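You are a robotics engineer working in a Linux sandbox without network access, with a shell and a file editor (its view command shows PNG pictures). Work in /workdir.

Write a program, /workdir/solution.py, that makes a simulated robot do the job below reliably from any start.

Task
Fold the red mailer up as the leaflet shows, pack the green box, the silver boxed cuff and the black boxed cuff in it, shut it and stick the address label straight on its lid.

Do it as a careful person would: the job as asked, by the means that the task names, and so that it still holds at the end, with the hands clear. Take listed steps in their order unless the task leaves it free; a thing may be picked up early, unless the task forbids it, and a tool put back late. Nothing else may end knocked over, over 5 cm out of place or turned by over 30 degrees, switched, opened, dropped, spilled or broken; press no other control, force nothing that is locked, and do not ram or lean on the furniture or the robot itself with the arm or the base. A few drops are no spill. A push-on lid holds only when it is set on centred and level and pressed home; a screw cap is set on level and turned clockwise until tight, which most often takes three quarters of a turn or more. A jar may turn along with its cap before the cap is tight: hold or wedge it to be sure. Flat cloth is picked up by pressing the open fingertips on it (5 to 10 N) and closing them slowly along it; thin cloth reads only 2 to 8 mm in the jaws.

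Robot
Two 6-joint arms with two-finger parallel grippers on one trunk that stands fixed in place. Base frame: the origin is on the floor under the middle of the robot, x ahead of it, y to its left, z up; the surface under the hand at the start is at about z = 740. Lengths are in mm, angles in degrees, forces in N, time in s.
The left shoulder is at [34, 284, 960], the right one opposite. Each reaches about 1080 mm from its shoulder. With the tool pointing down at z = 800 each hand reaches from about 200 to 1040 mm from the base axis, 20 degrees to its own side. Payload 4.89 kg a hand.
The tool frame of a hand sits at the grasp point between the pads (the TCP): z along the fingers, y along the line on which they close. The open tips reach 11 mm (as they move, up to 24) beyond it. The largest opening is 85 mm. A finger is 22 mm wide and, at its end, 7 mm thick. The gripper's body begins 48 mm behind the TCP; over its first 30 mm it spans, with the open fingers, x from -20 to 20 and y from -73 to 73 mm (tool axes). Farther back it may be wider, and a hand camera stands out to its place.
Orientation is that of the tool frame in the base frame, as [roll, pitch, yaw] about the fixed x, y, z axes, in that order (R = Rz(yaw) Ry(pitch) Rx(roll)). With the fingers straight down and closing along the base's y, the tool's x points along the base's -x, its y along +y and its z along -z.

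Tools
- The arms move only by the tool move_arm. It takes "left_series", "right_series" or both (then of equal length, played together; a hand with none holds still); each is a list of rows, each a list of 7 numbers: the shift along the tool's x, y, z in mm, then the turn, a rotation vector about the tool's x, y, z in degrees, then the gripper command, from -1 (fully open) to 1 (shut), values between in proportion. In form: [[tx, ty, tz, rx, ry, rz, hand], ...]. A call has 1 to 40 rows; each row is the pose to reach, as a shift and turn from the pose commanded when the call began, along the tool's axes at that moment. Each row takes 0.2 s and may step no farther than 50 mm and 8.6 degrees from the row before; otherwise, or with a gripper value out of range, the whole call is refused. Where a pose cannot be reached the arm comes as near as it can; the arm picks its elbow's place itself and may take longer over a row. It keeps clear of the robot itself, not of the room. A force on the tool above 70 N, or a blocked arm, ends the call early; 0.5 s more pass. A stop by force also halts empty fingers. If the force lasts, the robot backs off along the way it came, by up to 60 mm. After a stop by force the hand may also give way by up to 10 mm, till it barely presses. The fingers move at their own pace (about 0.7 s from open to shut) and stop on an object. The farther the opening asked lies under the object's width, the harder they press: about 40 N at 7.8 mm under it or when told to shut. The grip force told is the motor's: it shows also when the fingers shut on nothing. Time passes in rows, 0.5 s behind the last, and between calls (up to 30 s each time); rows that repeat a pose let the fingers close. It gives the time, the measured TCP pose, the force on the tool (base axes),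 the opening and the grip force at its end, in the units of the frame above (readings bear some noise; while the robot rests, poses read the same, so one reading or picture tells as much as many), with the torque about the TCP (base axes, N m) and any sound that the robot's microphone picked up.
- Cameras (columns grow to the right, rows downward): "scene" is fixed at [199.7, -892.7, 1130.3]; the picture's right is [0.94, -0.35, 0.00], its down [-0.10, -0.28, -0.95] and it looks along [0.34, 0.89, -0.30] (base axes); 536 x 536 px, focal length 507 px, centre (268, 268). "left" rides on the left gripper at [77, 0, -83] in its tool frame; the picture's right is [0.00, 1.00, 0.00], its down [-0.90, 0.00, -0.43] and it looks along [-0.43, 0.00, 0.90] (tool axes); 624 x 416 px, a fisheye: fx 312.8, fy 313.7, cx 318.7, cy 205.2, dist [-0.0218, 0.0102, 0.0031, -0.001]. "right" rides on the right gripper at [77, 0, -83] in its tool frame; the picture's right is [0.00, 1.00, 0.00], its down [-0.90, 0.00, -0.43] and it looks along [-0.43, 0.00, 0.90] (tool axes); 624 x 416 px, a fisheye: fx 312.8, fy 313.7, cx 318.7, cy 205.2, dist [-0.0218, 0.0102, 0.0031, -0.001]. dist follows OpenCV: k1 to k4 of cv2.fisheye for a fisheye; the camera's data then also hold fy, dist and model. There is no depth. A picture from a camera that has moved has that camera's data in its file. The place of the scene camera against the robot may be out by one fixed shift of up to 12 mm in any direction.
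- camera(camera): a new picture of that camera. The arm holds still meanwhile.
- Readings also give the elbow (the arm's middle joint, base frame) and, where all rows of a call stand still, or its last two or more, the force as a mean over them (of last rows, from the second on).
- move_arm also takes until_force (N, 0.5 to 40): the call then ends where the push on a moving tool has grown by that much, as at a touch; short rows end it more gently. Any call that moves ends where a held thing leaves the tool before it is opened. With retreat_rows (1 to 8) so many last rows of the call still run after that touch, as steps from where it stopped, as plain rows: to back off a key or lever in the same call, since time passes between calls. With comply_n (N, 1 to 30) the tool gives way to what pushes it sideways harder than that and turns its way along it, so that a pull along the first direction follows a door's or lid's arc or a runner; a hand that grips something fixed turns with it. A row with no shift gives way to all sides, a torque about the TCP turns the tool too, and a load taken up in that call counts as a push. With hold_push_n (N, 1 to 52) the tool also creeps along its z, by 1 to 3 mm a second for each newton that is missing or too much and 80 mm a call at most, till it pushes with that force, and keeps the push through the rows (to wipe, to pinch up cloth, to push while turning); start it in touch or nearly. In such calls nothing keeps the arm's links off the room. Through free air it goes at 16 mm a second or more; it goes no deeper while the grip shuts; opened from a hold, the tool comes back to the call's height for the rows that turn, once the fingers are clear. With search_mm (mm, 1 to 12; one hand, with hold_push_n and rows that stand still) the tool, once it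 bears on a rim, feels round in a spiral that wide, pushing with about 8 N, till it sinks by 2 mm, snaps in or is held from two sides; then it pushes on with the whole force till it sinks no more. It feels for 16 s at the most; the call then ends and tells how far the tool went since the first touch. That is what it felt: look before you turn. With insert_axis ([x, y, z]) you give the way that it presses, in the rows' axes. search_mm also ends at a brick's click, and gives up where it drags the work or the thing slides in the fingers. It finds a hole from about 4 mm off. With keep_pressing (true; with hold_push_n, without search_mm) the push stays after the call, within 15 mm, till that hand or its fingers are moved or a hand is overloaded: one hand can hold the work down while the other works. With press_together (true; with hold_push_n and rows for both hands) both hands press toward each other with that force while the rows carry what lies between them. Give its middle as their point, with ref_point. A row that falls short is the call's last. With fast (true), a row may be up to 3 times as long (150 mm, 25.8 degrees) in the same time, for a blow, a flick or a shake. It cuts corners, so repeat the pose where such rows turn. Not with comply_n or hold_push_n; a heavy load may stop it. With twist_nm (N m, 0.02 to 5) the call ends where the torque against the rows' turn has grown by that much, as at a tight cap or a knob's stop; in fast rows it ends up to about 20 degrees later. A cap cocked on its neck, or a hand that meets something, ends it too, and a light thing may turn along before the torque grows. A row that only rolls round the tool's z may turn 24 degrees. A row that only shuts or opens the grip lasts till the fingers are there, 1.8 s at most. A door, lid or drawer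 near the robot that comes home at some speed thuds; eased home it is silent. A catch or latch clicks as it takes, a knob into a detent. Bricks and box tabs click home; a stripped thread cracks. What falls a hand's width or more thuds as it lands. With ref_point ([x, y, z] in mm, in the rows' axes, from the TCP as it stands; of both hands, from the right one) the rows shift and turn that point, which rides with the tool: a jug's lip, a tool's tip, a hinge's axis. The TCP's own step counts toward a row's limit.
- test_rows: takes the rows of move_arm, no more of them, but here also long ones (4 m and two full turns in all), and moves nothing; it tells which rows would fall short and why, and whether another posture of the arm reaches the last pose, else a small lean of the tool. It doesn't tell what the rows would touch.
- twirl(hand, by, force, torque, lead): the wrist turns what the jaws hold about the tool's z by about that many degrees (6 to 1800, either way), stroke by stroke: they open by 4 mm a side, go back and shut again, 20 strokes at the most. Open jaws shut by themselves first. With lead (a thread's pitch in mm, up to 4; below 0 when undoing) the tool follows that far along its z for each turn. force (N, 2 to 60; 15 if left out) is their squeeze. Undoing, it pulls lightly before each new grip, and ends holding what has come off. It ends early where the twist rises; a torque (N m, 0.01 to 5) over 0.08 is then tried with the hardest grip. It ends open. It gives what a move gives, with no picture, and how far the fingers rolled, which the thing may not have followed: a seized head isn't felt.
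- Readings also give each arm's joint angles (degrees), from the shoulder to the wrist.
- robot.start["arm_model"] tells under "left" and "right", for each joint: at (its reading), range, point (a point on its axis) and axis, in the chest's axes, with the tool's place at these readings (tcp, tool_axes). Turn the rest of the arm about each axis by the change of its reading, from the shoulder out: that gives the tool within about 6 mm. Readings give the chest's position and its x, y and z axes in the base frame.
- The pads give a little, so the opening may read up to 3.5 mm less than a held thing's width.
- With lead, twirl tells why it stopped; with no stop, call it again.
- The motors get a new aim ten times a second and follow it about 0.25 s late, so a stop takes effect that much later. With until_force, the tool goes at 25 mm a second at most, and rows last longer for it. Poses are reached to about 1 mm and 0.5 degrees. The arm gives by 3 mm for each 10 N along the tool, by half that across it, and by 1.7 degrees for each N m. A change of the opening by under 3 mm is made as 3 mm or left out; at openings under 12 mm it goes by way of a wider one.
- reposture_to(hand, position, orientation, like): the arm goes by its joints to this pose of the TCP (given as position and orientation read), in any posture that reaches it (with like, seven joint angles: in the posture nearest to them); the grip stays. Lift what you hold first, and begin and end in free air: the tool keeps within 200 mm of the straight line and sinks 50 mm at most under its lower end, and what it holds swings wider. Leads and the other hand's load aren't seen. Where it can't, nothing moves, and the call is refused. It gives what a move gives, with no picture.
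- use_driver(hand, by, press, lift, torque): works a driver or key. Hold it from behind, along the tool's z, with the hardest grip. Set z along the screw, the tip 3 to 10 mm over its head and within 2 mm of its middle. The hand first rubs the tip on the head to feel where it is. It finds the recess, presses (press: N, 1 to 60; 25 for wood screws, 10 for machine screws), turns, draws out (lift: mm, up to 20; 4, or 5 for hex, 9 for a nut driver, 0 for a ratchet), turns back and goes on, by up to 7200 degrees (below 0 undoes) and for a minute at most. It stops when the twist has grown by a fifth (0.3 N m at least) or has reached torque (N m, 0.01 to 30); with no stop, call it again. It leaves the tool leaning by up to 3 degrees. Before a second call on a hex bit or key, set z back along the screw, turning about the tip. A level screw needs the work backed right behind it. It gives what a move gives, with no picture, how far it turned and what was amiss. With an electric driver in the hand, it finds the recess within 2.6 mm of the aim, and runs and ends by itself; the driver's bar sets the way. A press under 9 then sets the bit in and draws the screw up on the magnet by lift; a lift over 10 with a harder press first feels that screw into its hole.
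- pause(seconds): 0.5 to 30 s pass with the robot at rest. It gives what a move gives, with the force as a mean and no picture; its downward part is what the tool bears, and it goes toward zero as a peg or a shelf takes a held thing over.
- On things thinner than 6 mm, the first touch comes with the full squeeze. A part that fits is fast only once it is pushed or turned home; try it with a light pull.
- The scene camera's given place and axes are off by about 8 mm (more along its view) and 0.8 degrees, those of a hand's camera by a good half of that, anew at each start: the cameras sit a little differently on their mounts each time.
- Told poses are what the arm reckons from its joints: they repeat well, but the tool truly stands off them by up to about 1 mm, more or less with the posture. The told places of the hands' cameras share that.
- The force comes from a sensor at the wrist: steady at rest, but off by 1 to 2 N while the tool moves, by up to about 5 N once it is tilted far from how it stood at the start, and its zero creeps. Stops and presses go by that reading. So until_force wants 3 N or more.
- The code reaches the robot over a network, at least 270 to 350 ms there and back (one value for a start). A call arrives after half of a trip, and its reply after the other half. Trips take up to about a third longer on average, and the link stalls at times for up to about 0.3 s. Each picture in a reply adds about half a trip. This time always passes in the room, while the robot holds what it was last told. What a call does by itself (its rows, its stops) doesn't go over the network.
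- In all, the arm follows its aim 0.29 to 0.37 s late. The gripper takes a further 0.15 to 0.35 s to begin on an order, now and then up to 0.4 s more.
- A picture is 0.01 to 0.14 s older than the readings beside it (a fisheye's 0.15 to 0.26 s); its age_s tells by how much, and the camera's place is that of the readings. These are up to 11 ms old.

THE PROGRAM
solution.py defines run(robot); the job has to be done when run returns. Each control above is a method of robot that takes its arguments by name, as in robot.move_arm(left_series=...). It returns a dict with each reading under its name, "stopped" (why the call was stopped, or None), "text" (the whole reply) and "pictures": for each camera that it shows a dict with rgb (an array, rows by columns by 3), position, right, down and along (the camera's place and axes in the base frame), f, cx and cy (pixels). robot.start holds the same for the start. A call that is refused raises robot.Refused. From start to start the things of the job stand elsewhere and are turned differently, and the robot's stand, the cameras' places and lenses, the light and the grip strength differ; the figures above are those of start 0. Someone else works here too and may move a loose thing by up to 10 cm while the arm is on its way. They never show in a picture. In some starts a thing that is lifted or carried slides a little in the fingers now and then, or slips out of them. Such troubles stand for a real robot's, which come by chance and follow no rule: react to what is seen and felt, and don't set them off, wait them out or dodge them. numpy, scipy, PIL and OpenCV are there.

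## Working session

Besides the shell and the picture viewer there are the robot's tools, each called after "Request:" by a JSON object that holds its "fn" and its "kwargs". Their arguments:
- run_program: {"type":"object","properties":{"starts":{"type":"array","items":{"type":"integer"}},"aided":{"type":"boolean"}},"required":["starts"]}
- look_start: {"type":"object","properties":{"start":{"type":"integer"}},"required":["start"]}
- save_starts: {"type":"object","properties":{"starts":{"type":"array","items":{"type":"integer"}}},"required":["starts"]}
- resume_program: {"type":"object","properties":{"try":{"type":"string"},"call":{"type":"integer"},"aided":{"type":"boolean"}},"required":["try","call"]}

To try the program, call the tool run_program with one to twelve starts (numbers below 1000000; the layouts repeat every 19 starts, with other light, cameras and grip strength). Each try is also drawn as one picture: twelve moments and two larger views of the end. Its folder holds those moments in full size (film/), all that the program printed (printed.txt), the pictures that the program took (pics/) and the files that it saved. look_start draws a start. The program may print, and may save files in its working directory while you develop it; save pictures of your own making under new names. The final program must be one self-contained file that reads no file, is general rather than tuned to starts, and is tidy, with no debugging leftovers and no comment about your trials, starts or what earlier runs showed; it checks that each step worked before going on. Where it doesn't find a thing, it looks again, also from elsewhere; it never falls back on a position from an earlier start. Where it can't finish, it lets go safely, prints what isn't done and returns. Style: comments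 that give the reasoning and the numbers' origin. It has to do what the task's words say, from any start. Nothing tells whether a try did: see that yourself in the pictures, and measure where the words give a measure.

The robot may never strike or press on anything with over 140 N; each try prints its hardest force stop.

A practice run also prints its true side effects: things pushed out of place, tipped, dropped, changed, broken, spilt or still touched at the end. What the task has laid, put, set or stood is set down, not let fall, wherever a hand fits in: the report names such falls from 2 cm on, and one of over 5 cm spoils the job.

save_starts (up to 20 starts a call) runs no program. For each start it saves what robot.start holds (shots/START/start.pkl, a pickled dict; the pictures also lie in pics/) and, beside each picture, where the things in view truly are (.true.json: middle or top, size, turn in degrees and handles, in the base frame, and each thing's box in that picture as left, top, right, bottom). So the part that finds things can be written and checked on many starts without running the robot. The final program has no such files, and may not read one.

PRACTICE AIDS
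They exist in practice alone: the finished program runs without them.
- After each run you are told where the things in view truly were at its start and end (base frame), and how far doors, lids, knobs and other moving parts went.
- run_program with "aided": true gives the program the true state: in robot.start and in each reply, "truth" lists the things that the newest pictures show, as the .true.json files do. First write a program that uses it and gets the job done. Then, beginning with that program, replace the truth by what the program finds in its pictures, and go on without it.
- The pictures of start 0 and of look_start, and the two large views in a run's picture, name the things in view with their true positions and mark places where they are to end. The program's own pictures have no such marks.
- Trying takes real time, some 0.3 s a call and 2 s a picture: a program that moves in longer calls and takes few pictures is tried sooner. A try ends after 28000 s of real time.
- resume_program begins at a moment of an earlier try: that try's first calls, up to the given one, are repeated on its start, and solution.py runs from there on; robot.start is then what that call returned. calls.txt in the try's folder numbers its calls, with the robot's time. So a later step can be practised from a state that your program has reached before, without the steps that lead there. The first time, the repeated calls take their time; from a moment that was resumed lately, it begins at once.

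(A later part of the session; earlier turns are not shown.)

View /tmp/a.png

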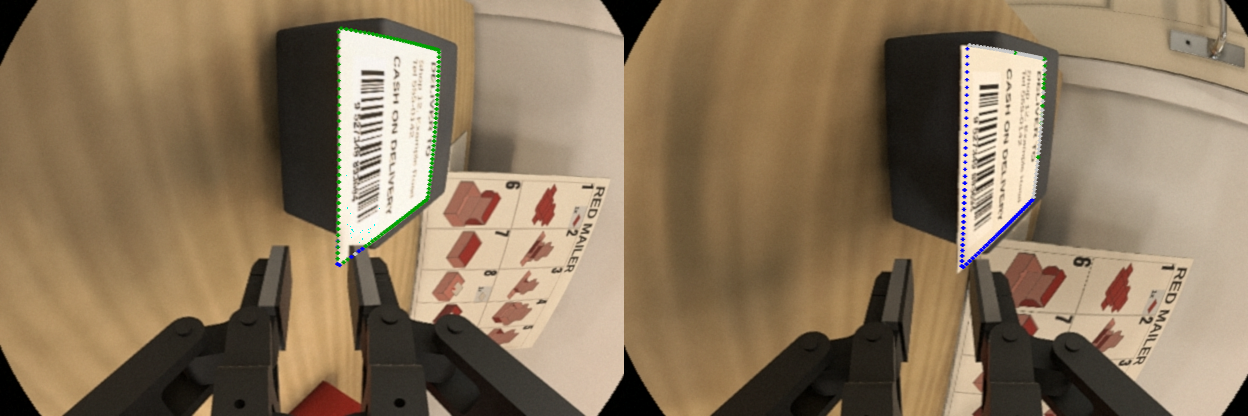

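```bash
cd /workdir && wc -l src/*.py && grep -n "white" src/*.py && cat dev/lab.py
```

```text
  107 src/dbg.py
   98 src/p1.py
  341 src/p2.py
   83 src/p2b.py
  151 src/p3.py
  177 src/p4.py
  409 src/p5.py
  192 src/p6.py
  270 src/p7.py
 1828 total
src/p2.py:119:def white(rgb):
src/p2.py:144:    return Model(white, [block(LABEL, LABEL, height - 0.2, height)], False)
from cufset import *
ims=[]
for d in sorted(glob.glob('/workdir/runs/107*')):
    run=os.path.basename(d); L=shots(run); S=[json.loads(l) for l in open(d+'/state.jsonl')][-1]; M={k:np.array(v) for k,v in S['mounts'].items()}
    t=[t for t in L if t['tag'].endswith('peel')][0]; k=[k for u in L if 'find_label' in u['tag'] for k in u['truth'] if k['name']=='address label'][0]
    v=mk(t,M); v.rgb=v.rgb*np.array(S['gains']['left'],np.float32); place=vec(*k['centre'][:2],k['yaw']+90); m=sheet(75)
    seen=fit(m,place,vec(8,8,3),[v]); c,s=support(m,seen,[v],4); g=np.linspace(-40,40,20); rgb=v.sample(v.project(grid(place,g,g,75)))
    print(run,seen-place,c.sum(),s.sum(),np.percentile(rgb.min(-1),[30,60,90]),np.median(contrast(rgb,0,2)).round(2))
    if run[-2:] in('87','86'): ims.append(draw(m,seen,v,1,4))
cv2.imwrite('/tmp/a.png',np.hstack(ims))
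```

```bash
cd /workdir && cat src/p2.py
```

```text
# ------------------------------------------------------------------------------------------ models

class Prism:
    """A convex outline with a thickness. Its sides show its colour unless they are cut card."""

    def __init__(self, outline, low, high, cut=lambda middle: False, spacing=6.0):
        a = np.array(outline, float)
        b = np.roll(a, -1, 0)
        out = (b - a)[:, ::-1] * (1, -1) / np.linalg.norm(b - a, axis=1)[:, None]
        out *= np.sign(np.sum(out * (a - a.mean(0)), 1))[:, None]
        self.normals = np.vstack([Z, -Z, np.column_stack([out, np.zeros(len(a))])])
        self.offsets = np.r_[high, -low, np.sum(out * a, 1)]
        self.coloured = np.array([True, True] + [not cut(m) for m in (a + b) / 2])
        edges = [(vec(*p, z), vec(*q, z)) for p, q in zip(a, b) for z in (low, high)]
        edges += [(vec(*p, low), vec(*p, high)) for p in a]
        # Evenly spaced points on the edges, and the edge's direction at each.
        spread = [(p + (q - p) * (k + 0.5) / n, unit(q - p)) for p, q in edges
                  for n in [int(np.linalg.norm(q - p) / spacing)] for k in range(n)]
        self.points, self.along = map(np.array, zip(*spread))
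        # A coarse grid of points within, for the wide search.
        grid = np.stack(np.meshgrid(*[np.arange(u + 2 * spacing, v, 4 * spacing)
                                      for u, v in zip(a.min(0), a.max(0))]), -1).reshape(-1, 2)
        grid = grid[(grid @ out.T < self.offsets[2:]).all(1)]
        self.within = np.column_stack([grid, np.full(len(grid), (low + high) / 2)])

    def hit(self, origin, rays):
        """Distance at which each ray enters (inf for a miss), and whether it meets colour there."""
        closing = self.normals @ rays.T
        t = (self.offsets - self.normals @ origin)[:, None] / np.where(closing == 0, 1e-9, closing)
        entry = np.where(closing < 0, t, -np.inf)
        near, far = entry.max(0), np.where(closing >= 0, t, np.inf).min(0)
        return np.where((near < far) & (near > 0), near, np.inf), self.coloured[entry.argmax(0)]


def rectangle(x0, x1, y0, y1):
    return [(x0, y0), (x1, y0), (x1, y1), (x0, y1)]


def blank():
    """The die-cut blank lying flat, as measured: name -> (parent, point on crease, axis, outline).

    A positive turn about the axis folds a panel the way the leaflet shows, 90 degrees being home.
    """
    tuck = [(275, 97), (325, 97), (336.3, 93.6), (343.6, 86), (346.4, 75)]
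    panels = {
        'floor': (None, None, None, rectangle(-66.5, 66.5, -113, 113)),
        'front': ('floor', (-66.5, 0), Y, rectangle(-146, -66.5, -110, 110)),
        'back': ('floor', (66.5, 0), -Y, rectangle(66.5, 145.5, -110, 110)),
        'lid': ('back', (145.5, 0), -Y, rectangle(145.5, 275, -102, 102)),
        'tuck': ('lid', (275, 0), -Y, tuck + [(x, -y) for x, y in tuck[::-1]]),
    }
    ear = [(70.5, 110), (143, 110), (141.3, 146.5), (127.5, 172), (70.5, 172)]
    wing = [(148, 102), (267.7, 102), (243, 171), (201.5, 171), (174.5, 151.4), (157.6, 132), (151, 119)]
    for side, name in HAND.items():
        for part, parent, crease, outline in (
                ('front ear', 'front', 110, [(-x, y) for x, y in ear]),
                ('back ear', 'back', 110, ear),
                ('wing', 'lid', 102, wing),
                ('outer', 'floor', 113, rectangle(-67.5, 67.5, 113, 192)),
                ('rim', f'{name} outer', 192, rectangle(-63, 63, 192, 199)),
                ('inner', f'{name} rim', 199, [(-63, 199), (63, 199), (60.7, 276), (-60.7, 276)])):
            panels[f'{name} {part}'] = (parent, (0, side * crease), side * X,
                                        [(x, side * y) for x, y in outline])
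    return panels


class Model:
    """A thing that stands on the table. Its state is x, y, yaw and then the angles of its creases."""

    def __init__(self, colour, prisms, black_hides=True):
        """black_hides: an edge against black is taken for a gripper's and not for the thing's own."""
        self.colour, self.prisms, self.black_hides = colour, prisms, black_hides

    def places(self, state):
        """Rotation and offset of each prism in the base frame."""
        return [(rot(Z, state[2]), vec(*state[:2], TABLE))] * len(self.prisms)


class Mailer(Model):
    def __init__(self, colour):
        self.panels = blank()
        self.creases = list(self.panels)[1:]
        prisms = []
        for name, (_, _, _, outline) in self.panels.items():
            folds = [(vec(*point), axis) for other, (parent, point, axis, _) in self.panels.items()
                     if parent and name in (other, parent)]
            prisms.append(Prism(outline, -1.5, 1.5, lambda middle: all(
                abs((middle - point) @ axis[1::-1]) > 0.1 for point, axis in folds)))
        super().__init__(colour, prisms)

    def places(self, state):
        at = {'floor': (rot(Z, state[2]), vec(*state[:2], TABLE + 1.5))}
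        for name, angle in zip(self.creases, state[3:]):
            parent, point, axis, _ = self.panels[name]
            (R, offset), turn, point = at[parent], rot(axis, angle), vec(*point, 0)
            at[name] = R @ turn, offset + R @ (point - turn @ point)
        return list(at.values())


# Colour tests. Each is positive on its colour and negative elsewhere, whatever the brightness.
# Red against green is 0.35 or more on the card and under 0.15 on the wood and on cut edges.

WOOD_TINT = vec(1.2, 1, 0.73)       # the table's mean colour in neutral light


def contrast(rgb, a, b):
    return (rgb[..., a] - rgb[..., b]) / (rgb[..., a] + rgb[..., b] + 20)


def red(rgb):
    return contrast(rgb, 0, 1) - 0.26


def green(rgb):
    """Glare can bleach the box to as much red as green; wood always has more red."""
    return np.minimum(contrast(rgb, 1, 0) + 0.015, contrast(rgb, 1, 2) - 0.03)


def white(rgb):
    return np.minimum((rgb.min(-1) - 150) / 255, 0.08 - np.abs(contrast(rgb, 0, 2)))


def wood(rgb):
    return np.minimum(0.14 - np.abs(contrast(rgb, 0, 2) - 0.28), 0.2 - contrast(rgb, 0, 1))


def black(rgb):
    """The grippers: dark and without colour."""
    return np.minimum((95 - rgb.max(-1)) / 255, 0.12 - np.maximum(abs(contrast(rgb, 0, 1)), abs(contrast(rgb, 0, 2))))


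def block(length, width, low, high):
    return Prism(rectangle(-length / 2, length / 2, -width / 2, width / 2), low, high, spacing=3.0)


MAILER = Mailer(red)
GREEN_BOX = Model(green, [block(*GREEN[:2], 0, GREEN[2])])
# In the red light of the tray only the box's top looks green. The floor raises it by 3 mm.
GREEN_TOP = Model(green, [block(*GREEN[:2], GREEN[2] + 1, GREEN[2] + 3)])


def sheet(height):
    """The label lying level at this height."""
    return Model(white, [block(LABEL, LABEL, height - 0.2, height)], False)


# ------------------------------------------------------------------------------------------ vision

class View:
    """A picture and its camera. mount is the camera's error: a shift and a turn in its own axes.

    arms are points along the robot's arms as they stood then.
    """

    def __init__(self, name, picture, mount, arms):
        self.name, self.lens, self.mount, self.arms = name, picture, mount, arms
        self.rgb = np.asarray(picture['rgb'], np.float32)
        self.focal = vec(picture['f'], picture.get('fy') or picture['f'])
        self.centre = vec(picture['cx'], picture['cy'])
        self.dist = picture['dist'] if picture.get('model') == 'fisheye' else None
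        self.told_axes = np.column_stack([picture[k] for k in ('right', 'down', 'along')])

    def place(self):
        return (self.lens['position'] + self.told_axes @ self.mount[:3],
                self.told_axes @ cv2.Rodrigues(np.radians(self.mount[3:]))[0])

    def stretch(self, angle):
        return 1 + sum(k * angle ** (2 * n + 2) for n, k in enumerate(self.dist))

    def project(self, points):
        origin, axes = self.place()
        p = (points - origin) @ axes
        if self.dist is None:
            return self.centre + self.focal * p[..., :2] / np.maximum(p[..., 2:], 1)
        off_axis = np.linalg.norm(p[..., :2], axis=-1, keepdims=True) + 1e-9
        angle = np.minimum(np.arctan2(off_axis, p[..., 2:]), 1.5)
        return self.centre + self.focal * p[..., :2] / off_axis * angle * self.stretch(angle)

    def rays(self, pixels):
        q = (pixels - self.centre) / self.focal
        depth = np.ones_like(q[..., :1])
        if self.dist is not None:
            angle = radius = np.linalg.norm(q, axis=-1, keepdims=True) + 1e-9
            for _ in range(4):
                angle = radius / self.stretch(angle)
            q, depth = q / radius * np.sin(angle), np.cos(angle)
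        return np.concatenate([q, depth], -1) @ self.place()[1].T

    def on_level(self, pixels, height):
        """Where the rays through these pixels are at that height over the table."""
        origin, rays = self.place()[0], self.rays(pixels)
        return origin + rays * (TABLE + height - origin[2]) / np.minimum(rays[..., 2:], -1e-6)

    def shows(self, pixels):
        """The fisheye's corners are blind from 1.06 focal lengths out."""
        inside = ((pixels > 3) & (pixels < vec(*self.rgb.shape[1::-1]) - 4)).all(-1)
        return inside & (np.linalg.norm((pixels - self.centre) / self.focal, axis=-1) < 1.03)

    def clear(self, points):
        """Whether the line of sight to each point passes the arms, whose joints are 120 mm thick."""
        lines, arms = points - self.lens['position'], self.arms - self.lens['position']
        share = np.clip(lines @ arms.T / np.sum(lines ** 2, 1, keepdims=True), 0, 1)
        return (np.linalg.norm(share[..., None] * lines[:, None] - arms, axis=2) > 60).all(1)

    def sample(self, pixels, image=None):
        """Values at a two-dimensional array of pixel positions; zero outside the picture."""
        return cv2.remap(self.rgb if image is None else image, pixels.astype(np.float32), None,
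                         cv2.INTER_LINEAR)


class Outline:
    """The points at which a model's colour should end in a view, and where it is seen to end."""

    def __init__(self, model, state, view, reach):
        self.model, self.view = model, view
        self.part = np.concatenate([np.full(len(p.points), k) for k, p in enumerate(model.prisms)])
        self.points = np.vstack([p.points for p in model.prisms])
        places = model.places(state)
        world = self.world(places)
        along = np.vstack([p.along @ R.T for p, (R, _) in zip(model.prisms, places)])
        self.pixels = view.project(world)
        step = view.project(world + along) - self.pixels
        self.normal = step[:, ::-1] * (1, -1) / (np.linalg.norm(step, axis=1, keepdims=True) + 1e-9)
        self.keep(view.shows(self.pixels) & view.clear(world) & (np.linalg.norm(step, axis=1) > 0.15))
        self.keep(self.borders(places))
        self.measure(reach)

    def world(self, places):
        R, offset = map(np.array, zip(*places))
        return np.einsum('nij,nj->ni', R[self.part], self.points) + offset[self.part]

    def keep(self, which):
        self.part, self.points = self.part[which], self.points[which]
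        self.pixels, self.normal = self.pixels[which], self.normal[which]

    def across(self, offsets):
        return self.pixels[:, None] + self.normal[:, None] * np.asarray(offsets)[:, None]

    def borders(self, places):
        """Cast rays beside each point: it counts if its own colour lies on one side only."""
        rays = self.view.rays(self.across((-2.5, -0.4, 0.4, 2.0))).reshape(-1, 3)
        origin = self.view.place()[0]
        hits = [p.hit(R.T @ (origin - offset), rays @ R) for p, (R, offset) in zip(self.model.prisms, places)]
        depth, coloured = map(np.array, zip(*hits))
        first = depth.argmin(0)
        lit = (coloured & np.isfinite(depth))[first, np.arange(len(rays))].reshape(-1, 4)
        own = first.reshape(-1, 4) == self.part[:, None]
        outward = (lit == (True, True, False, False)).all(1) & own[:, 1]
        inward = (lit == (False, False, True, True)).all(1) & own[:, 2]
        self.normal[inward] *= -1
        return outward | inward

    def measure(self, reach):
        """miss: pixels from each point outward to the colour's end (nan if none within reach)."""
        offsets = np.arange(-reach - 2.5, reach + 2.6, 0.5)
        self.miss, self.hidden = np.zeros(0), np.zeros(0, bool)
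        if not len(self.pixels):
            return
        rgb = self.view.sample(self.across(offsets))
        lit = self.model.colour(rgb) > 0
        ends = lit[:, 4:-6] & lit[:, 2:-8] & ~lit[:, 5:-5] & ~lit[:, 6:-4]
        at = np.where(ends, np.abs(offsets[4:-6] + 0.25), np.inf).argmin(1) + 4
        near = rgb[np.arange(len(at))[:, None], at[:, None] + np.arange(-4, 6)]
        # Blur mixes the two colours; the share of the inner one places the edge within a pixel.
        change = near[:, 0] - near[:, -1]
        share = np.einsum('nkc,nc->nk', near - near[:, -1:], change) / (np.sum(change ** 2, 1)[:, None] + 1)
        miss = offsets[at - 4] - 0.25 + 0.5 * np.clip(share, 0, 1).sum(1)
        middle = len(offsets) // 2
        self.hidden = (black(rgb[:, middle - 4:middle + 5:4]) > 0).any(1)
        true = ends.any(1)
        if self.model.black_hides:
            true &= (black(near[:, -1]) < 0) & ~self.hidden
        else:
            self.hidden &= ~true
        self.miss = np.where(true, miss, np.nan)

    def shift(self, places):
        """How far outward the points lie if the model (or the camera) is placed otherwise."""
        return np.sum((self.view.project(self.world(places)) - self.pixels) * self.normal, 1)


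def fit(model, state, doubt, views, reaches=(12, 8, 5, 3, 2, 2), mounts=()):
    """Pull a model onto the colour's edges. doubt is the standard deviation of each state value.

    mounts lists (mount, doubt) for cameras whose errors are to be found along with it, in place.
    """
    state = np.array(state, float)
    unknowns = [(values, k, d[k]) for values, d in [(state, doubt), *mounts] for k in np.flatnonzero(d)]
    start = np.array([values[k] for values, k, _ in unknowns])
    prior = np.array([d for _, _, d in unknowns]) ** -2.0
    for reach in reaches:
        outlines = [Outline(model, state, view, reach) for view in views]
        miss = np.concatenate([o.miss for o in outlines])
        columns = []
        for values, k, _ in unknowns:
            values[k] += 0.01
            places = model.places(state)
            columns.append(np.concatenate([o.shift(places) for o in outlines]) / 0.01)
            values[k] -= 0.01
        seen = np.isfinite(miss)
        slopes, miss = np.array(columns).T[seen], miss[seen]
        pull = prior * (start - [values[k] for values, k, _ in unknowns])
        step = np.zeros(len(unknowns))
        for _ in range(3):
            # Neighbouring points share their errors, so each counts as if it were good to 2 pixels.
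            weighted = slopes.T / (1 + ((miss - slopes @ step) / (0.35 * reach)) ** 2) / 4
            step = np.linalg.solve(weighted @ slopes + np.diag(prior), weighted @ miss + pull)
        for (values, k, _), change in zip(unknowns, step):
            values[k] += change
    return state


def support(model, state, views, reach=2):
    """For each prism, the number of its outline points that are confirmed and that are in sight."""
    found, sight = np.zeros((2, len(model.prisms)))
    for view in views:
        outline = Outline(model, state, view, reach)
        np.add.at(found, outline.part, np.isfinite(outline.miss))
        np.add.at(sight, outline.part, ~outline.hidden)
    return found, sight


def search(model, state, views, span, turn):
    """Slide and turn the model over a coarse grid to where most of it lies on its colour."""
    steps = np.arange(-span, span + 1, span / 12)
    shifts = np.stack(np.meshgrid(steps, steps, 0), -1).reshape(-1, 1, 3)
    best = -np.inf, state
    # Other colours count against a place; a gripper, which may hide the thing, counts for nothing.
    votes = [np.where(model.colour(v.rgb) > 0, 1, np.where(black(v.rgb) > 0, 0, -1)).astype(np.float32)
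             for v in views]
    for yaw in state[2] + np.arange(-turn, turn + 1, 5):
        turned = np.r_[state[:2], yaw, state[3:]]
        points = shifts + np.vstack([p.within @ R.T + offset
                                     for p, (R, offset) in zip(model.prisms, model.places(turned))])
        score = sum(v.sample(v.project(points), vote).sum(1) for v, vote in zip(views, votes))
        if score.max() > best[0]:
            turned[:2] += shifts[score.argmax(), 0, :2]
            best = score.max(), turned
    return best[1]
```

```bash
cd /workdir && cat src/p4.py
```

```text
# -------------------------------------------------------------------------------------------- eyes

class Thing:
    """Something to pack: who fetches it, the fingertip heights to grip it at, and its x, y, yaw."""

    def __init__(self, name, hand, size, heights):
        self.name, self.hand, self.size, self.heights = name, hand, size, heights
        self.place = None
        self.shine = 0.0


class Eyes(Arms):
    """Keeps track of the mailer and finds the loose things."""

    def __init__(self, robot):
        super().__init__(robot)
        self.mounts = {camera: np.zeros(6) for camera in CAMERAS}
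        self.gains = {}
        self.place = None
        self.angles = dict.fromkeys(MAILER.creases, 0.0)
        self.green = Thing('green box', 'left', GREEN, (4, 10))
        self.cuffs = [Thing('boxed cuff', 'right', CUFF, (40, 52)) for _ in range(2)]

    @property
    def origin(self):
        return vec(*self.place[:2], TABLE)

    @property
    def axes(self):
        return rot(Z, self.place[2])

    def tip(self, point, R, gap=0, offset=(0, 0)):
        """Waypoint that puts the fingertips' plane, at this offset in it, on a point of the mailer frame."""
        R = self.axes @ R
        return self.origin + self.axes @ vec(*point) - R @ vec(*offset, tip_reach(gap)), R, gap

    def tip_point(self, hand, offset=(0, 0)):
        position, R = self.pose(hand)
        return (position + R @ vec(*offset, tip_reach(min(85, self.gap(hand)))) - self.origin) @ self.axes

    def local(self, place):
        """A place on the table in the mailer frame."""
        return ((vec(*place[:2], TABLE) - self.origin) @ self.axes)[:2]

    def in_tray(self, place):
        return bool((np.abs(self.local(place)) < (HALF_DEPTH, 113)).all())

    def view(self, camera):
        """A new picture, its colour cast taken out by bringing the table to a set tint."""
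        arms = np.vstack([self.arm_points(hand) for hand in HAND.values()])
        view = View(camera, self.robot.camera(camera=camera)['pictures'][camera], self.mounts[camera], arms)
        table = view.rgb[wood(view.rgb) > 0]
        if camera not in self.gains and len(table) > 20000:
            tint = np.median(table, 0)
            self.gains[camera] = (WOOD_TINT * tint[1] / tint).astype(np.float32)
        view.rgb = view.rgb * self.gains.get(camera, 1)
        return view

    def survey(self):
        """Find the flat blank, and use its known outline to find how each camera sits on its mount."""
        flat = np.zeros(len(MAILER.creases))
        for _ in range(3):
            views = [self.view(camera) for camera in CAMERAS]
            card = np.vstack([v.on_level(np.argwhere(red(v.rgb) > 0)[:, ::-1], 3) for v in views])
            if len(card) > 2000:
                # The middle of the blank's area lies some 70 mm toward the lid from the floor's.
                state = search(MAILER, np.r_[np.median(card, 0)[:2] - (70, 0), 0, flat], views, 180, 45)
                self.place = state[:3]
                # Turning the hands a quarter each way tells a camera's shift from the blank's.
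                for yaw, left, right, height, tilt in ((0, 190, -190, 250, 0), (-90, 100, -230, 220, 0),
                                                       (90, 230, -100, 220, 0), (0, 150, -150, 200, -25)):
                    self.play({hand: [self.tip((70, y, height), lean(tilt, 0, yaw), 85)]
                               for hand, y in (('left', left), ('right', right))})
                    views += [self.view('left'), self.view('right')]
                doubt = np.r_[20, 20, 10, flat]
                state = fit(MAILER, state, doubt, views[:5], (20, 14, 10))
                # The doubts of the mounts are the errors that the data sheet allows.
                mounts = [(self.mounts[camera], np.repeat((12, 0.8) if camera == 'scene' else (4, 0.5), 3))
                          for camera in CAMERAS]
                state = fit(MAILER, state, doubt, views, (16, 12, 8, 5, 3, 2, 2), mounts)
                self.place = state[:3]
                if all(self.agreement(state, [v for v in views if v.name == camera]) > 0.65 for camera in CAMERAS):
                    return
                for mount in self.mounts.values():
                    mount[:] = 0
            self.play({hand: [(vec(520, side * 200, TABLE + 320), DOWN, 85)] for side, hand in HAND.items()})
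        raise Trouble('the flat mailer is not to be seen')

    @staticmethod
    def agreement(state, views):
        confirmed, sight = support(MAILER, state, views)
        return confirmed.sum() / (sight.sum() + 30)

    def settle(self, place, views, creases):
        """Fit the mailer near this place, trying the named creases through their whole range."""
        state = np.r_[place, list(self.angles.values())]
        doubt = np.r_[8, 8, 3, np.full(len(self.angles), 1.0)]
        for crease in ('back', 'lid'):
            doubt[3 + MAILER.creases.index(crease)] = 3
        state = fit(MAILER, state, doubt, views)
        for crease in creases:
            k = 3 + MAILER.creases.index(crease)

            def merit(angle):
                confirmed, sight = support(MAILER, np.r_[state[:k], angle, state[k + 1:]], views, 3)
                return 2 * confirmed.sum() - sight.sum() - 0.05 * abs(angle - self.angles[crease])

            low, high, step = (-70, 131, 5) if 'ear' in crease else (-48, 91, 3) if crease == 'lid' else (-6, 118, 3)
            state[k] = max([state[k], *range(low, high, step)], key=merit)
            doubt[k] = 4
        return fit(MAILER, state, doubt, views, (6, 4, 3, 2, 2)) if creases else state

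    def look(self, *creases):
        """Update the mailer's place, and measure the named creases."""
        views = [self.view(camera) for camera in CAMERAS]
        state = self.settle(self.place, views, creases)
        # A true fit has about 0.85 of its outline confirmed; less means it may have been moved.
        for enough, span in ((0.72, 132), (0.5, 264)):
            if self.agreement(state, views) < enough:
                other = self.settle(search(MAILER, state, views, span, 30)[:3], views, creases)
                state = max(state, other, key=lambda s: self.agreement(s, views))
        if self.agreement(state, views) < 0.5:
            raise Trouble('the mailer does not look as it should')
        self.place = state[:3]
        self.angles.update({crease: state[3 + MAILER.creases.index(crease)] for crease in creases})

    def check_unmoved(self):
        before = self.place
        self.look()
        if (np.abs(self.place - before) > (12, 12, 4)).any():
            raise Trouble('the mailer has moved')

    def viewpoints(self, hand, near=None):
        """Yield a picture from where the hand is, then from ever more places over its side of the table.

        A cuff's thin frame shows for certain only from close above, so the places lie 140 mm apart,
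        and low as long as no lid is in the way.
        """
        yield self.view(hand)
        side = 1 if hand == 'left' else -1
        height = OVER_LID if self.angles['back'] > 20 else 200
        spots = [] if near is None else [(*near[:2], 0), (near[0] + 60, near[1], 40)]
        spots += [(x, side * y, yaw) for yaw in (0, -60 * side) for x in (680, 540, 400) for y in (310, 170, 450)]
        for x, y, yaw in spots:
            spot = vec(x, y, TABLE + height), lean(yaw=yaw), 85
            if self.reaches(hand, spot):
                self.rise(hand, height)
                self.move(hand, spot)
                yield self.view(hand)
    def find(self, thing):
        for view in self.viewpoints(thing.hand, thing.place):
            if thing is self.green:
                places = [vec(*f[1:]) for model in (GREEN_BOX, GREEN_TOP)
                          for f in find_patches(model, GREEN, GREEN[2], view) if f[0] > 0.6
                          and self.in_tray(f[1:]) == (model is GREEN_TOP) and greenness(view, f[1:]) > 0.04][:1]
            else:
                below = self.pose(thing.hand)[0]
                others = [cuff.place for cuff in self.cuffs if cuff is not thing and cuff.place is not None]
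                places = [vec(*f[1:]) for f in find_frames(view, below[:2], max(120, below[2] - TABLE))
                          if f[0] > 0.3 and all(np.linalg.norm(f[1:3] - other[:2]) > 40 for other in others)]
            if places:
                near = places[0] if thing.place is None else thing.place
                thing.place = min(places, key=lambda place: np.linalg.norm(place[:2] - near[:2]))
                thing.shine = shine(view, thing.place, thing.size[2])
                return
        raise Trouble(f'the {thing.name} is not to be seen')

    def find_label(self):
        """The label's x, y and yaw on its feeder. Its x axis points away from the overhanging edge."""
        for view in self.viewpoints('left'):
            for share, x, y, yaw in find_patches(sheet(FEEDER[2]), (LABEL, LABEL), FEEDER[2], view):
                dark, yaw = max((feeder_share(view, (x, y, a)), a) for a in yaw % 90 + vec(-180, -90, 0, 90))
                if share > 0.75 and dark > 0.75:
                    return vec(x, y, yaw)
        raise Trouble('the label is not to be seen')
```

```bash
cd /workdir && cat src/p7.py
```

```text
# ---------------------------------------------------------------------------------------- shutting

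class Shutter(Packer):
    def fold_wing(self, side):
        """One hand presses the upright lid down by its flap, and the other sweeps the wing inward."""
        hand = HAND[side]

        def at(fold, radius=50, up=0):
            c, s = cos_sin(fold)
            along, normal = vec(-s, side * c, 0), vec(c, side * s, 0)
            R = lean(np.interp(fold, (-40, 0, 90, 180), (25, 14, 0, -15)), side * 50)
            return self.tip(self.on_lid(0, 65 + up, side * 102) + radius * along + clearance(R, normal) * normal, R)

        if self.angles[f'{hand} wing'] > 82:
            return
        self.recentre(LABELLING_PLACE)
        self.hold_lid(-side)
        self.rise(hand, 240)
        self.move(hand, at(0, 160, 100), at(-45, 110), at(-45, 55))
        self.move(hand, *map(at, np.linspace(-45, 170, 19)[1:]), STAY, step=30)
        self.move(hand, *map(at, (150, 125, 100, 80, 60)), at(35, 100, 40), step=30)
        self.release_lid(-side)
        self.angles[f'{hand} wing'] = 90

    def hold_tray(self, tilt=30):
        """Pin the tray by its right wall's rim, with the right hand leaning away from the lid."""
        R = lean(-5, -tilt)
        self.move('right', self.tip((-45, -170, 140), R), self.tip((-40, -113, 100), R, 0, (0, -7)))
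        self.check_unmoved()
        if not self.move('right', self.tip((-40, -110, 70), R, 0, (0, -7)), until_force=4):
            raise Trouble('the side wall is not felt')
        self.press('right', 20, keep_pressing=True)
        return self.tip((-45, -150, 130), R)

    def fold_tuck(self):
        """Crease the tuck flap so that it rests at about 55 degrees."""
        def at(slope, fold, gap=0, out=0):
            return self.on_tuck('left', slope, fold, gap, out)

        if self.angles['tuck'] > 42:
            return
        away = self.hold_tray()
        self.take_tuck('left')
        self.move('left', at(-10, 0), at(-18, 10), *[at(-20, fold) for fold in np.linspace(20, 112, 10)])
        self.move('left', at(-18, 90), at(-15, 75), at(-12, 58))
        self.move('left', jaws(50), STAY)
        self.move('left', at(-12, 58, 50, 90), self.tip((-20, 230, OVER_LID), DOWN))
        self.move('right', away)
        self.angles.update(lid=-11, tuck=55)

    def raise_lid(self):
        """A lid whose flap has missed the tray stays half shut: push it open again by the flap's edge."""
        def at(slope, before=0, up=0):
            edge = self.on_lid(slope, LID, 30) + rot(Y, -slope - 50) @ vec(0, 0, 71)
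            return self.tip(edge - (11 + before, 0, 22 - up), DOWN)

        slope = self.slope()
        if slope < 10:
            return
        away = self.hold_tray(40)
        self.move('left', at(slope, 25, 110), at(slope, 25))
        self.move('left', *map(at, np.linspace(slope, -48, 12)), step=20)
        self.move('left', at(-25), at(-5), at(0, 25), at(0, 25, 90), self.tip((-20, 230, OVER_LID), DOWN), step=25)
        self.move('right', away)
        self.angles.update(lid=-8, tuck=55)
    def shut_lid(self):
        """Take lid and flap between the open jaws, steer the flap behind the front wall and push down."""
        def on_flap(slope, fold, along, tilt):
            """The front finger's pad on the outside of the flap."""
            point = self.on_lid(slope, LID) + rot(Y, -slope - fold) @ vec(1.5, 0, along)
            return self.tip(point, lean(tilt, 0, -90), 85, (0, -42.5))

        def astride(slope, fold):
            """A finger on either side of the tuck's crease, 40 mm down the wedge that it makes."""
            half = 90 - fold / 2
            R, (c, s) = rot(Y, half - slope) @ lean(yaw=-90), cos_sin(half)
            return self.tip(self.on_lid(slope, LID) + 40 * R[:, 2], R, 2 * (40 * s + 1.5) / c)

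        def on_top(slope, along, tilt=0, gap=85):
            """The rear finger's tip on the lid."""
            return self.tip(self.on_lid(slope, along, 0, -1.5), lean(tilt, 0, -90), gap, (0, gap / 2))

        if self.slope() > 85:
            return
        if self.slope() > 10:
            self.make_sure({'lid': (-30, 10), 'tuck': (0, 75)}, self.raise_lid)
            self.make_sure({'lid': (-30, 10), 'tuck': (42, 75)}, self.fold_tuck)
        slope = self.slope()
        self.move('right', self.tip((-45, -300, 240), DOWN))
        self.rise('left', OVER_LID)
        self.move('left', jaws(85), self.tip((20, 0, 340), lean(yaw=-90), 85))
        self.check_unmoved()
        self.move('left', on_flap(slope, 30, 75, 0), on_flap(slope, 55, 52, 0))
        self.move('left', on_flap(slope + 5, 75, 50, 5), on_flap(0, 90, 48, 15), on_flap(5, 105, 48, 22))
        # Folded to 116 degrees, the flap's edge passes inside the front wall. At a slope of 67 degrees
        # it is 20 mm under the wall's top, and the front finger can just still swing out over the wall.
        self.move('left', astride(10, 110), astride(15, 115))
        self.move('left', *[astride(angle, 116) for angle in (*range(20, 56, 5), 58, 61, 64, 67)])
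        self.move('left', on_top(68, 84, -22, 56), STAY, on_top(70, 88, -16, 72), on_top(74, 95, -8),
                  on_top(80, 100), on_top(88, 100), on_top(93, 100), STAY)
        self.move('left', on_top(88, 100), on_top(80, 100), on_top(70, 100))
        self.angles.update(lid=90, tuck=89, front=90)

    def shut(self):
        self.inspect('lid')
        for side, hand in HAND.items():
            self.make_sure({'lid': (-30, 10), f'{hand} wing': (82, 103)}, self.fold_wing, side)
        self.make_sure({'lid': (-30, 10), 'tuck': (42, 75)}, self.fold_tuck)
        self.make_sure({'lid': (86, 110)}, self.shut_lid)


# --------------------------------------------------------------------------------------- labelling

LID_TOP = 82.0                      # height of the shut lid's upper face
LABEL_SPOT = vec(0, -24, 0)         # where the leaflet shows the label's middle, in the mailer frame


class Labeller(Shutter):
    """The left hand holds the label by the front right corner, the jaws closing on its faces."""

    @staticmethod
    def at_label(place, x, height, gap=0, tilt=55):
        """The lower fingertip at this point of the label's frame, in line with that corner."""
        axes = rot(Z, place[2])
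        R = axes @ lean(-tilt, 0, -90)
        return vec(*place[:2], TABLE) + axes @ vec(x, -39, height) - R @ vec(0, -gap / 2, tip_reach(gap)), R, gap

    def peel(self):
        """Slide a finger under the overhang, fold the front third up, pinch it and lift the label off."""
        self.move('left', (vec(540, 300, TABLE + 280), DOWN, 85))
        place = self.find_label()
        self.move('left', (vec(*place[:2], TABLE + 220), lean(yaw=place[2]), 85))
        place = self.find_label()

        def at(*point):
            return self.at_label(place, *point)

        def raised(tilt, radius=11, gap=0, up=0):
            """On the front third, which bends up about a line 17 mm short of the middle."""
            c, s = cos_sin(90 - tilt)
            return at(-LABEL / 6 - radius * c, FEEDER[2] + radius * s + up, gap, tilt)

        # A flat hand goes under the overhang best, but near the robot the elbow cannot fold that far.
        for slant in (55, 48, 41, 34):
            if self.reaches('left', at(-60, 220, 24, 0), at(-97, 110, 24, slant), at(-82, 68, 24, slant)):
                break
        else:
            raise Trouble('the label is out of reach')
        self.move('left', at(-60, 220, 24, 0), at(-87, 110, 24, slant))
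        self.move('left', at(-72, 68, 24, slant))
        model, views = sheet(FEEDER[2]), [self.view('left')]
        seen = fit(model, place, vec(8, 8, 3), views)
        confirmed, sight = support(model, seen, views, 4)
        if confirmed.sum() < 0.5 * sight.sum() or np.linalg.norm(seen[:2] - place[:2]) > 10:
            raise Trouble('the label is not where it was')
        # The tip goes in 7 mm under the label, until the sloping pad just meets its edge.
        under = 7 * np.tan(np.radians(slant)) - LABEL / 2
        self.move('left', at(under, 68, 24, slant), step=10)
        self.move('left', at(under + 2, 75, 23, slant), raised(slant, 21, 20), raised(40, 16, 16), raised(30, 11, 16),
                  step=5)
        self.move('left', raised(30), STAY)
        self.move('left', raised(10), step=3, turn=4)
        self.move('left', raised(10, up=35), step=2)
        self.move('left', at(0, 150, 0, 10), step=5)
        self.move('left', at(0, 200, 0, 20), at(-28, 200, 0, slant + 5), step=15)
        # The paper reads as 0.3 to 0.4 mm.
        if self.gap('left') < 0.15:
            raise Trouble('the label is not in the fingers')

    def watch_lid(self, *creases, gap=0):
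        """Find the shut mailer, and leave the right hand's camera over the label's spot."""
        def above(height):
            return self.tip((33, -64, height), lean(yaw=90), gap)

        self.move('right', above(215))
        try:
            self.look(*creases)
        except Trouble:
            self.move('right', above(OVER_LID))
            self.look(*creases)
        self.move('right', above(215))

    def label_on_lid(self):
        """The label's x, y and yaw as the right hand sees it from over the lid."""
        view = self.view('right')
        found = find_patches(sheet(LID_TOP), (LABEL, LABEL), LID_TOP, view)
        found = [f for f in found if f[0] > 0.45 and np.linalg.norm(f[1:3] - self.origin[:2]) < 90]
        if not found:
            raise Trouble('the label is not seen on the lid')
        _, x, y, yaw = found[0]
        return vec(x, y, self.place[2] + (yaw - self.place[2] + 45) % 90 - 45)

    def dab(self, x, y, **options):
        """Press the label down at this point of it. Its glue takes after a second at 10 N."""
        def at(height):
            return self.tip(LABEL_SPOT + (x, y, height), lean(yaw=90))

        self.move('right', at(max(95, self.tip_point('right')[2])), at(LID_TOP + 8))
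        self.move('right', at(LID_TOP - 12), until_force=3, step=2)
        self.press('right', 10, rows=8, **options)

    def stick(self):
        """Lay the label on loosely, steer it straight by sight, and only then press it down."""
        self.carrying = 'left', 'label'
        self.watch_lid()
        goal = vec(*(self.origin + self.axes @ LABEL_SPOT)[:2], self.place[2])
        place = goal

        def at(*point):
            return self.at_label(place, *point)

        def laid(slope, gap=0):
            """The far edge on the lid and the rear two thirds at this slope; 15 mm of the front in the jaws."""
            (c, s), (cj, sj) = cos_sin(slope), cos_sin(35)
            return at(LABEL / 2 - 66.7 * c - 15 * cj, LID_TOP - 0.5 + 66.7 * s + 15 * sj, gap)

        self.move('left', at(-60, 200), at(-40, 170), step=30, turn=5)
        self.move('left', *map(laid, (50, 40, 30, 20, 8)), step=5)
        for _ in range(5):
            seen = self.label_on_lid()
            if (np.abs(seen - goal) < (1, 1, 0.5)).all():
                break
            turn = goal[2] - seen[2]
            place = vec(*(goal[:2] + rot(Z, turn)[:2, :2] @ (place - seen)[:2]), place[2] + turn)
            self.move('left', laid(8), step=3, turn=3)
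        self.carrying = None
        self.dab(33, 0, keep_pressing=True)
        self.move('left', laid(4))
        self.move('left', laid(4, 16), STAY)
        self.move('left', at(-62, LID_TOP + 11.5, 16), at(-100, LID_TOP + 44.5, 16), step=5)
        self.move('right', (self.pose('right')[0] + 20 * Z, None, None))
        self.move('right', self.tip((33, -175, 150), lean(yaw=90)))
        self.move('left', at(-100, LID_TOP + 100, 16, 50), self.tip((-40, 270, 270), DOWN, 16))
        for x, y in ((0, 0), (33, 33), (33, -33), (0, -33), (0, 33), (-33, 33), (-33, 0), (-33, -33)):
            self.move('right', (self.pose('right')[0] + 14 * Z, None, None))
            self.dab(x, y)
        self.rise('right', 215)
        self.watch_lid('lid', gap=85)
        askew = self.label_on_lid()[2] - self.place[2]
        if abs(askew) > 4 or self.angles['lid'] < 86:
            raise Trouble(f'the label is {askew:.0f} degrees askew and the lid at {self.angles["lid"]:.0f} degrees')

    def label(self):
        self.move('right', self.tip((-20, -230, 230), DOWN))
        for tries_left in (2, 1, 0):
            try:
                self.peel()
                break
            except Trouble as trouble:
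                print(f'peel: {trouble}')
                if not tries_left:
                    raise
                self.withdraw()
        self.stick()


def run(robot):
    job = Labeller(robot)
    steps = [('find the mailer', job.survey), ('put the cuffs aside', job.clear_table),
             ('fold the mailer', job.fold_tray), ('pack it', job.pack), ('shut it', job.shut),
             ('stick the label on', job.label)]
    for number, (_, step) in enumerate(steps):
        try:
            step()
        except (Trouble, robot.Refused) as trouble:
            print(f'Stopped: {trouble}. Not done: {", ".join(name for name, _ in steps[number:])}.')
            with suppress(Trouble, robot.Refused):
                job.withdraw()
            return
    print('The mailer is folded, packed, shut and labelled.')
```

```bash
cd /workdir && cat src/p2b.py && cat dev/cufset.py && sed -n 1,30p dev/cuf2.py && cat dev/ed.py
```

```text
def grid(place, xs, ys, height):
    """Points on a level grid in the axes of a thing at this x, y and yaw."""
    return vec(*place[:2], TABLE + height) + np.stack(np.meshgrid(xs, ys, 0), -1)[:, :, 0] @ rot(Z, place[2]).T


def find_frames(view, centre, span):
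    """Look for the gold frame round the top of a cuff's glass case, within span of centre.

    Gives (score, x, y, yaw), the best first. A frame scores 0.5 to 0.8 and other things under 0.2.
    """
    light = cv2.blur(view.rgb[..., 0], (15, 15)) + 20
    image = np.dstack([(view.rgb[..., 1] - view.rgb[..., 2]) / light, black(view.rgb) < 0]).astype(np.float32)

    def scores(place, half, cell):
        steps = np.arange(-int(half / cell), int(half / cell) + 1) * cell
        plane = grid(place, steps, steps, CUFF[2] - 1)
        yellow, clear = np.moveaxis(view.sample(view.project(plane), image), -1, 0)
        # The bars are 2 mm wide, so their middles lie 1 mm within the case's size.
        long, short, aside = (round(mm / cell) for mm in (CUFF[0] / 2 - 1, CUFF[1] / 2 - 1, 3.5))
        bars = []
        for axis, window, offset in ((0, (2 * long - 3, 1), short), (1, (1, 2 * short - 3), long)):
            # A bar is yellower than both its sides along its whole length.
            ridge = yellow - np.maximum(np.roll(yellow, aside, axis), np.roll(yellow, -aside, axis))
            bar = cv2.blur(np.clip(12 * ridge, -0.5, 1) * clear, window) / (cv2.blur(clear, window) + 0.3)
            bars += [np.roll(bar, offset, axis), np.roll(bar, -offset, axis)]
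        # The best bar is left out, so that one strong line, like the table's edge, scores nothing.
        inner = (slice(long + aside, -long - aside),) * 2
        return np.sort(bars, 0)[:3].mean(0)[inner], plane[inner][..., :2]

    peaks = []
    for yaw in range(0, 180, 4):
        score, places = scores((*centre, yaw), span + 46, 1.5)
        top = (score == cv2.dilate(score, np.ones((15, 15), np.uint8))) & (score > 0.12)
        peaks += [(value, *place, yaw) for value, place in zip(score[top], places[top])]
    found = []
    for _, x, y, yaw in sorted(peaks, reverse=True):
        if len(found) < 4 and all(np.hypot(x - f[1], y - f[2]) > 45 for f in found):
            found.append(max((score.max(), *places.reshape(-1, 2)[score.argmax()], a)
                             for a in range(yaw - 3, yaw + 4) for score, places in [scores((x, y, a), 50, 0.75)]))
    return sorted(found, reverse=True)


def find_patches(model, size, height, view):
    """Places where a thing of one colour, with a top of that size and height, fits the view.

    Gives (share of its outline confirmed, x, y, yaw), the best first.
    """
    found = []
    mask = cv2.morphologyEx((model.colour(view.rgb) > 0).astype(np.uint8), cv2.MORPH_OPEN, np.ones((2, 2)))
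    for contour in cv2.findContours(mask, cv2.RETR_EXTERNAL, cv2.CHAIN_APPROX_NONE)[0]:
        points = view.on_level(contour[:, 0].astype(float), height)[:, :2].astype(np.float32)
        centre, sides, yaw = cv2.minAreaRect(points)
        # Side faces make a patch larger than the top, and a finger in front makes it smaller.
        if len(contour) > 40 and 0.5 * size[1] < min(sides) and 0.7 * size[0] < max(sides) < 1.3 * size[0] + 20:
            for turn in (0,) if size[0] == size[1] else (0, 45, 90, 135):
                state = fit(model, (*centre, yaw + turn), vec(20, 20, 20), [view], (16, 12, 8, 5, 3, 2))
                confirmed, sight = support(model, state, [view], 3)
                found.append((confirmed.sum() / (sight.sum() + 10), *state))
    return sorted(found, reverse=True)


def greenness(view, place):
    """Green against red on the green box's greener faces: about 0.3, and 0 on pale look-alikes."""
    xs, ys = (np.linspace(-0.45 * side, 0.45 * side, 9) for side in GREEN[:2])
    rgb = [view.sample(view.project(grid(place, xs, ys, height))) for height in (2, GREEN[2])]
    return np.percentile(contrast(np.array(rgb), 1, 0), 85)


def shine(view, place, height):
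    """Brightness of the highlights in a thing's middle over that of the table; it tells silver from black."""
    middle = np.linspace(-14, 14, 15)
    rgb = view.sample(view.project(grid(place, middle, middle, height - 12)))
    return np.percentile(rgb.mean(-1), 85) / view.rgb[wood(view.rgb) > 0].mean()


def feeder_share(view, place):
    """How much of the feeder's grey top shows where it should: beyond the label, and at its sides."""
    patches = [grid(place, np.linspace(57, 85, 5), np.linspace(-50, 50, 11), FEEDER[2]),
               grid(place, np.linspace(-18, 50, 11), (-55, 55), FEEDER[2])]
    rgb = np.vstack([view.sample(view.project(points)).reshape(-1, 3) for points in patches])
    return np.mean((rgb.max(1) < 175) & (rgb.max(1) > 5) & (contrast(rgb, 0, 2) < 0.08))


from vt import *
import glob,json
def dataset(runs,cam='right',name='boxed cuff',tags=('find','far','mid','near')):
    D=[]
    for d in sorted(sum([glob.glob('/workdir/runs/'+r) for r in runs],[])):
        run=os.path.basename(d)
        try: L=shots(run)
        except Exception as e: print(run,e); continue
        S=[json.loads(l) for l in open(d+'/state.jsonl')]; S=[s for s in S if s['place']][0]; M={k:np.array(v) for k,v in S['mounts'].items()}
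        for t in L:
            if t['cam']==cam and any(k in t['tag'] for k in tags) and 'label' not in t['tag']:
                D.append(dict(run=run,t=t,M=M,gain=np.array(S['gains'].get(cam,1),np.float32),C=[k for k in t['truth'] if k['name']==name]))
    return D
def viewof(e):
    v=View(e['t']['cam'],load(e['t']['file']),e['M'][e['t']['cam']],np.zeros((1,3))); v.rgb=v.rgb*e['gain']; return v
def ev(a):
    e,ff=a; v=viewof(e); p=vec(*e['t']['right_position']); F=ff(v,p[:2],max(120,p[2]-TABLE)); o=[]
    for k in e['C']:
        c=vec(*k['centre']); px=v.project(c+(0,0,34)); m=[f for f in F if np.hypot(f[1]-c[0],f[2]-c[1])<10]
        if v.shows(px) and np.abs(c[:2]-p[:2]).max()<max(120,p[2]-TABLE)-15:
            o.append((m[0][0] if m else 0,np.linalg.norm(c[:2]-p[:2]),np.hypot(m[0][1]-c[0],m[0][2]-c[1]) if m else np.nan,(m[0][3]-k['yaw']+90)%180-90 if m else np.nan))
    fa=[f[0] for f in F if all(np.hypot(f[1]-k['centre'][0],f[2]-k['centre'][1])>=10 for k in e['C'])]
    return dict(run=e['run'],file=os.path.basename(e['t']['file']),h=p[2]-TABLE,true=o,false=max(fa+[0]))
if __name__=='__main__':
    import multiprocessing as mp
    D=dataset(['101*']); R=mp.Pool(2).map(ev,[(e,find_frames) for e in D])
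    last=None
    for r in R:
        if r['run']!=last: print('\n'+r['run'][4:],end=' ')
        last=r['run']; print(f"|h{r['h']:.0f}",' '.join(f"{s:.2f}@{d:.0f}/{e:.1f}" for s,d,e,a in r['true']),f"F{r['false']:.2f}"*bool(r['false']),end='')
from vt import *
import glob,json,multiprocessing as mp
def startview(s,cam='right'):
    st=pickle.load(open(f'/workdir/shots/{s}/start.pkl','rb')); v=View(cam,st['pictures'][cam],np.zeros(6),np.zeros((1,3)))
    tint=np.median(v.rgb[wood(v.rgb)>0],0); v.rgb=v.rgb*(WOOD_TINT*tint[1]/tint).astype(np.float32)
    T=json.load(open(f'/workdir/shots/{s}/pics/000_{cam}.true.json'))['things']
    return st,v,T
def one(s):
    st,v,T=startview(s); C=[t for t in T if t['name']=='boxed cuff']
    p=vec(*st['right_position']); F=find_frames(v,p[:2],p[2]-TABLE); o=[]
    for k in C:
        c=vec(*k['centre']); px=v.project(c+(0,0,34)); m=[f for f in F if np.hypot(f[1]-c[0],f[2]-c[1])<15]
        o.append(f"{(m[0][0] if m else 0):.2f}@{np.linalg.norm(c[:2]-p[:2]):.0f}({px[0]:.0f},{px[1]:.0f})")
    fa=[f[0] for f in F if all(np.hypot(f[1]-k['centre'][0],f[2]-k['centre'][1])>=15 for k in C)]
    return f"{s} h{p[2]-TABLE:.0f} {' '.join(o)} false {max(fa+[0]):.2f}"
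if __name__=='__main__':
    S=sorted(int(os.path.basename(d)) for d in glob.glob('/workdir/shots/*'))
    R=mp.Pool(2).map(one,S)
    for a,b in zip(R[::2],R[1::2]+['']): print(a.ljust(62),b)
import re
class Ed:
    def __init__(s,f): s.f=f; s.t=open(f).read()
    def sub(s,a,b):
        assert s.t.count(a)==1,(a,s.t.count(a)); s.t=s.t.replace(a,b); s.save()
    def method(s,name,text):
        m=re.search(r'    def '+name+r'\(.*?(?=\n    def |\n\S|\Z)',s.t,re.S); s.t=s.t[:m.start()]+text.strip('\n')+s.t[m.end():]; s.save()
    def save(s): open(s.f,'w').write(s.t)
```

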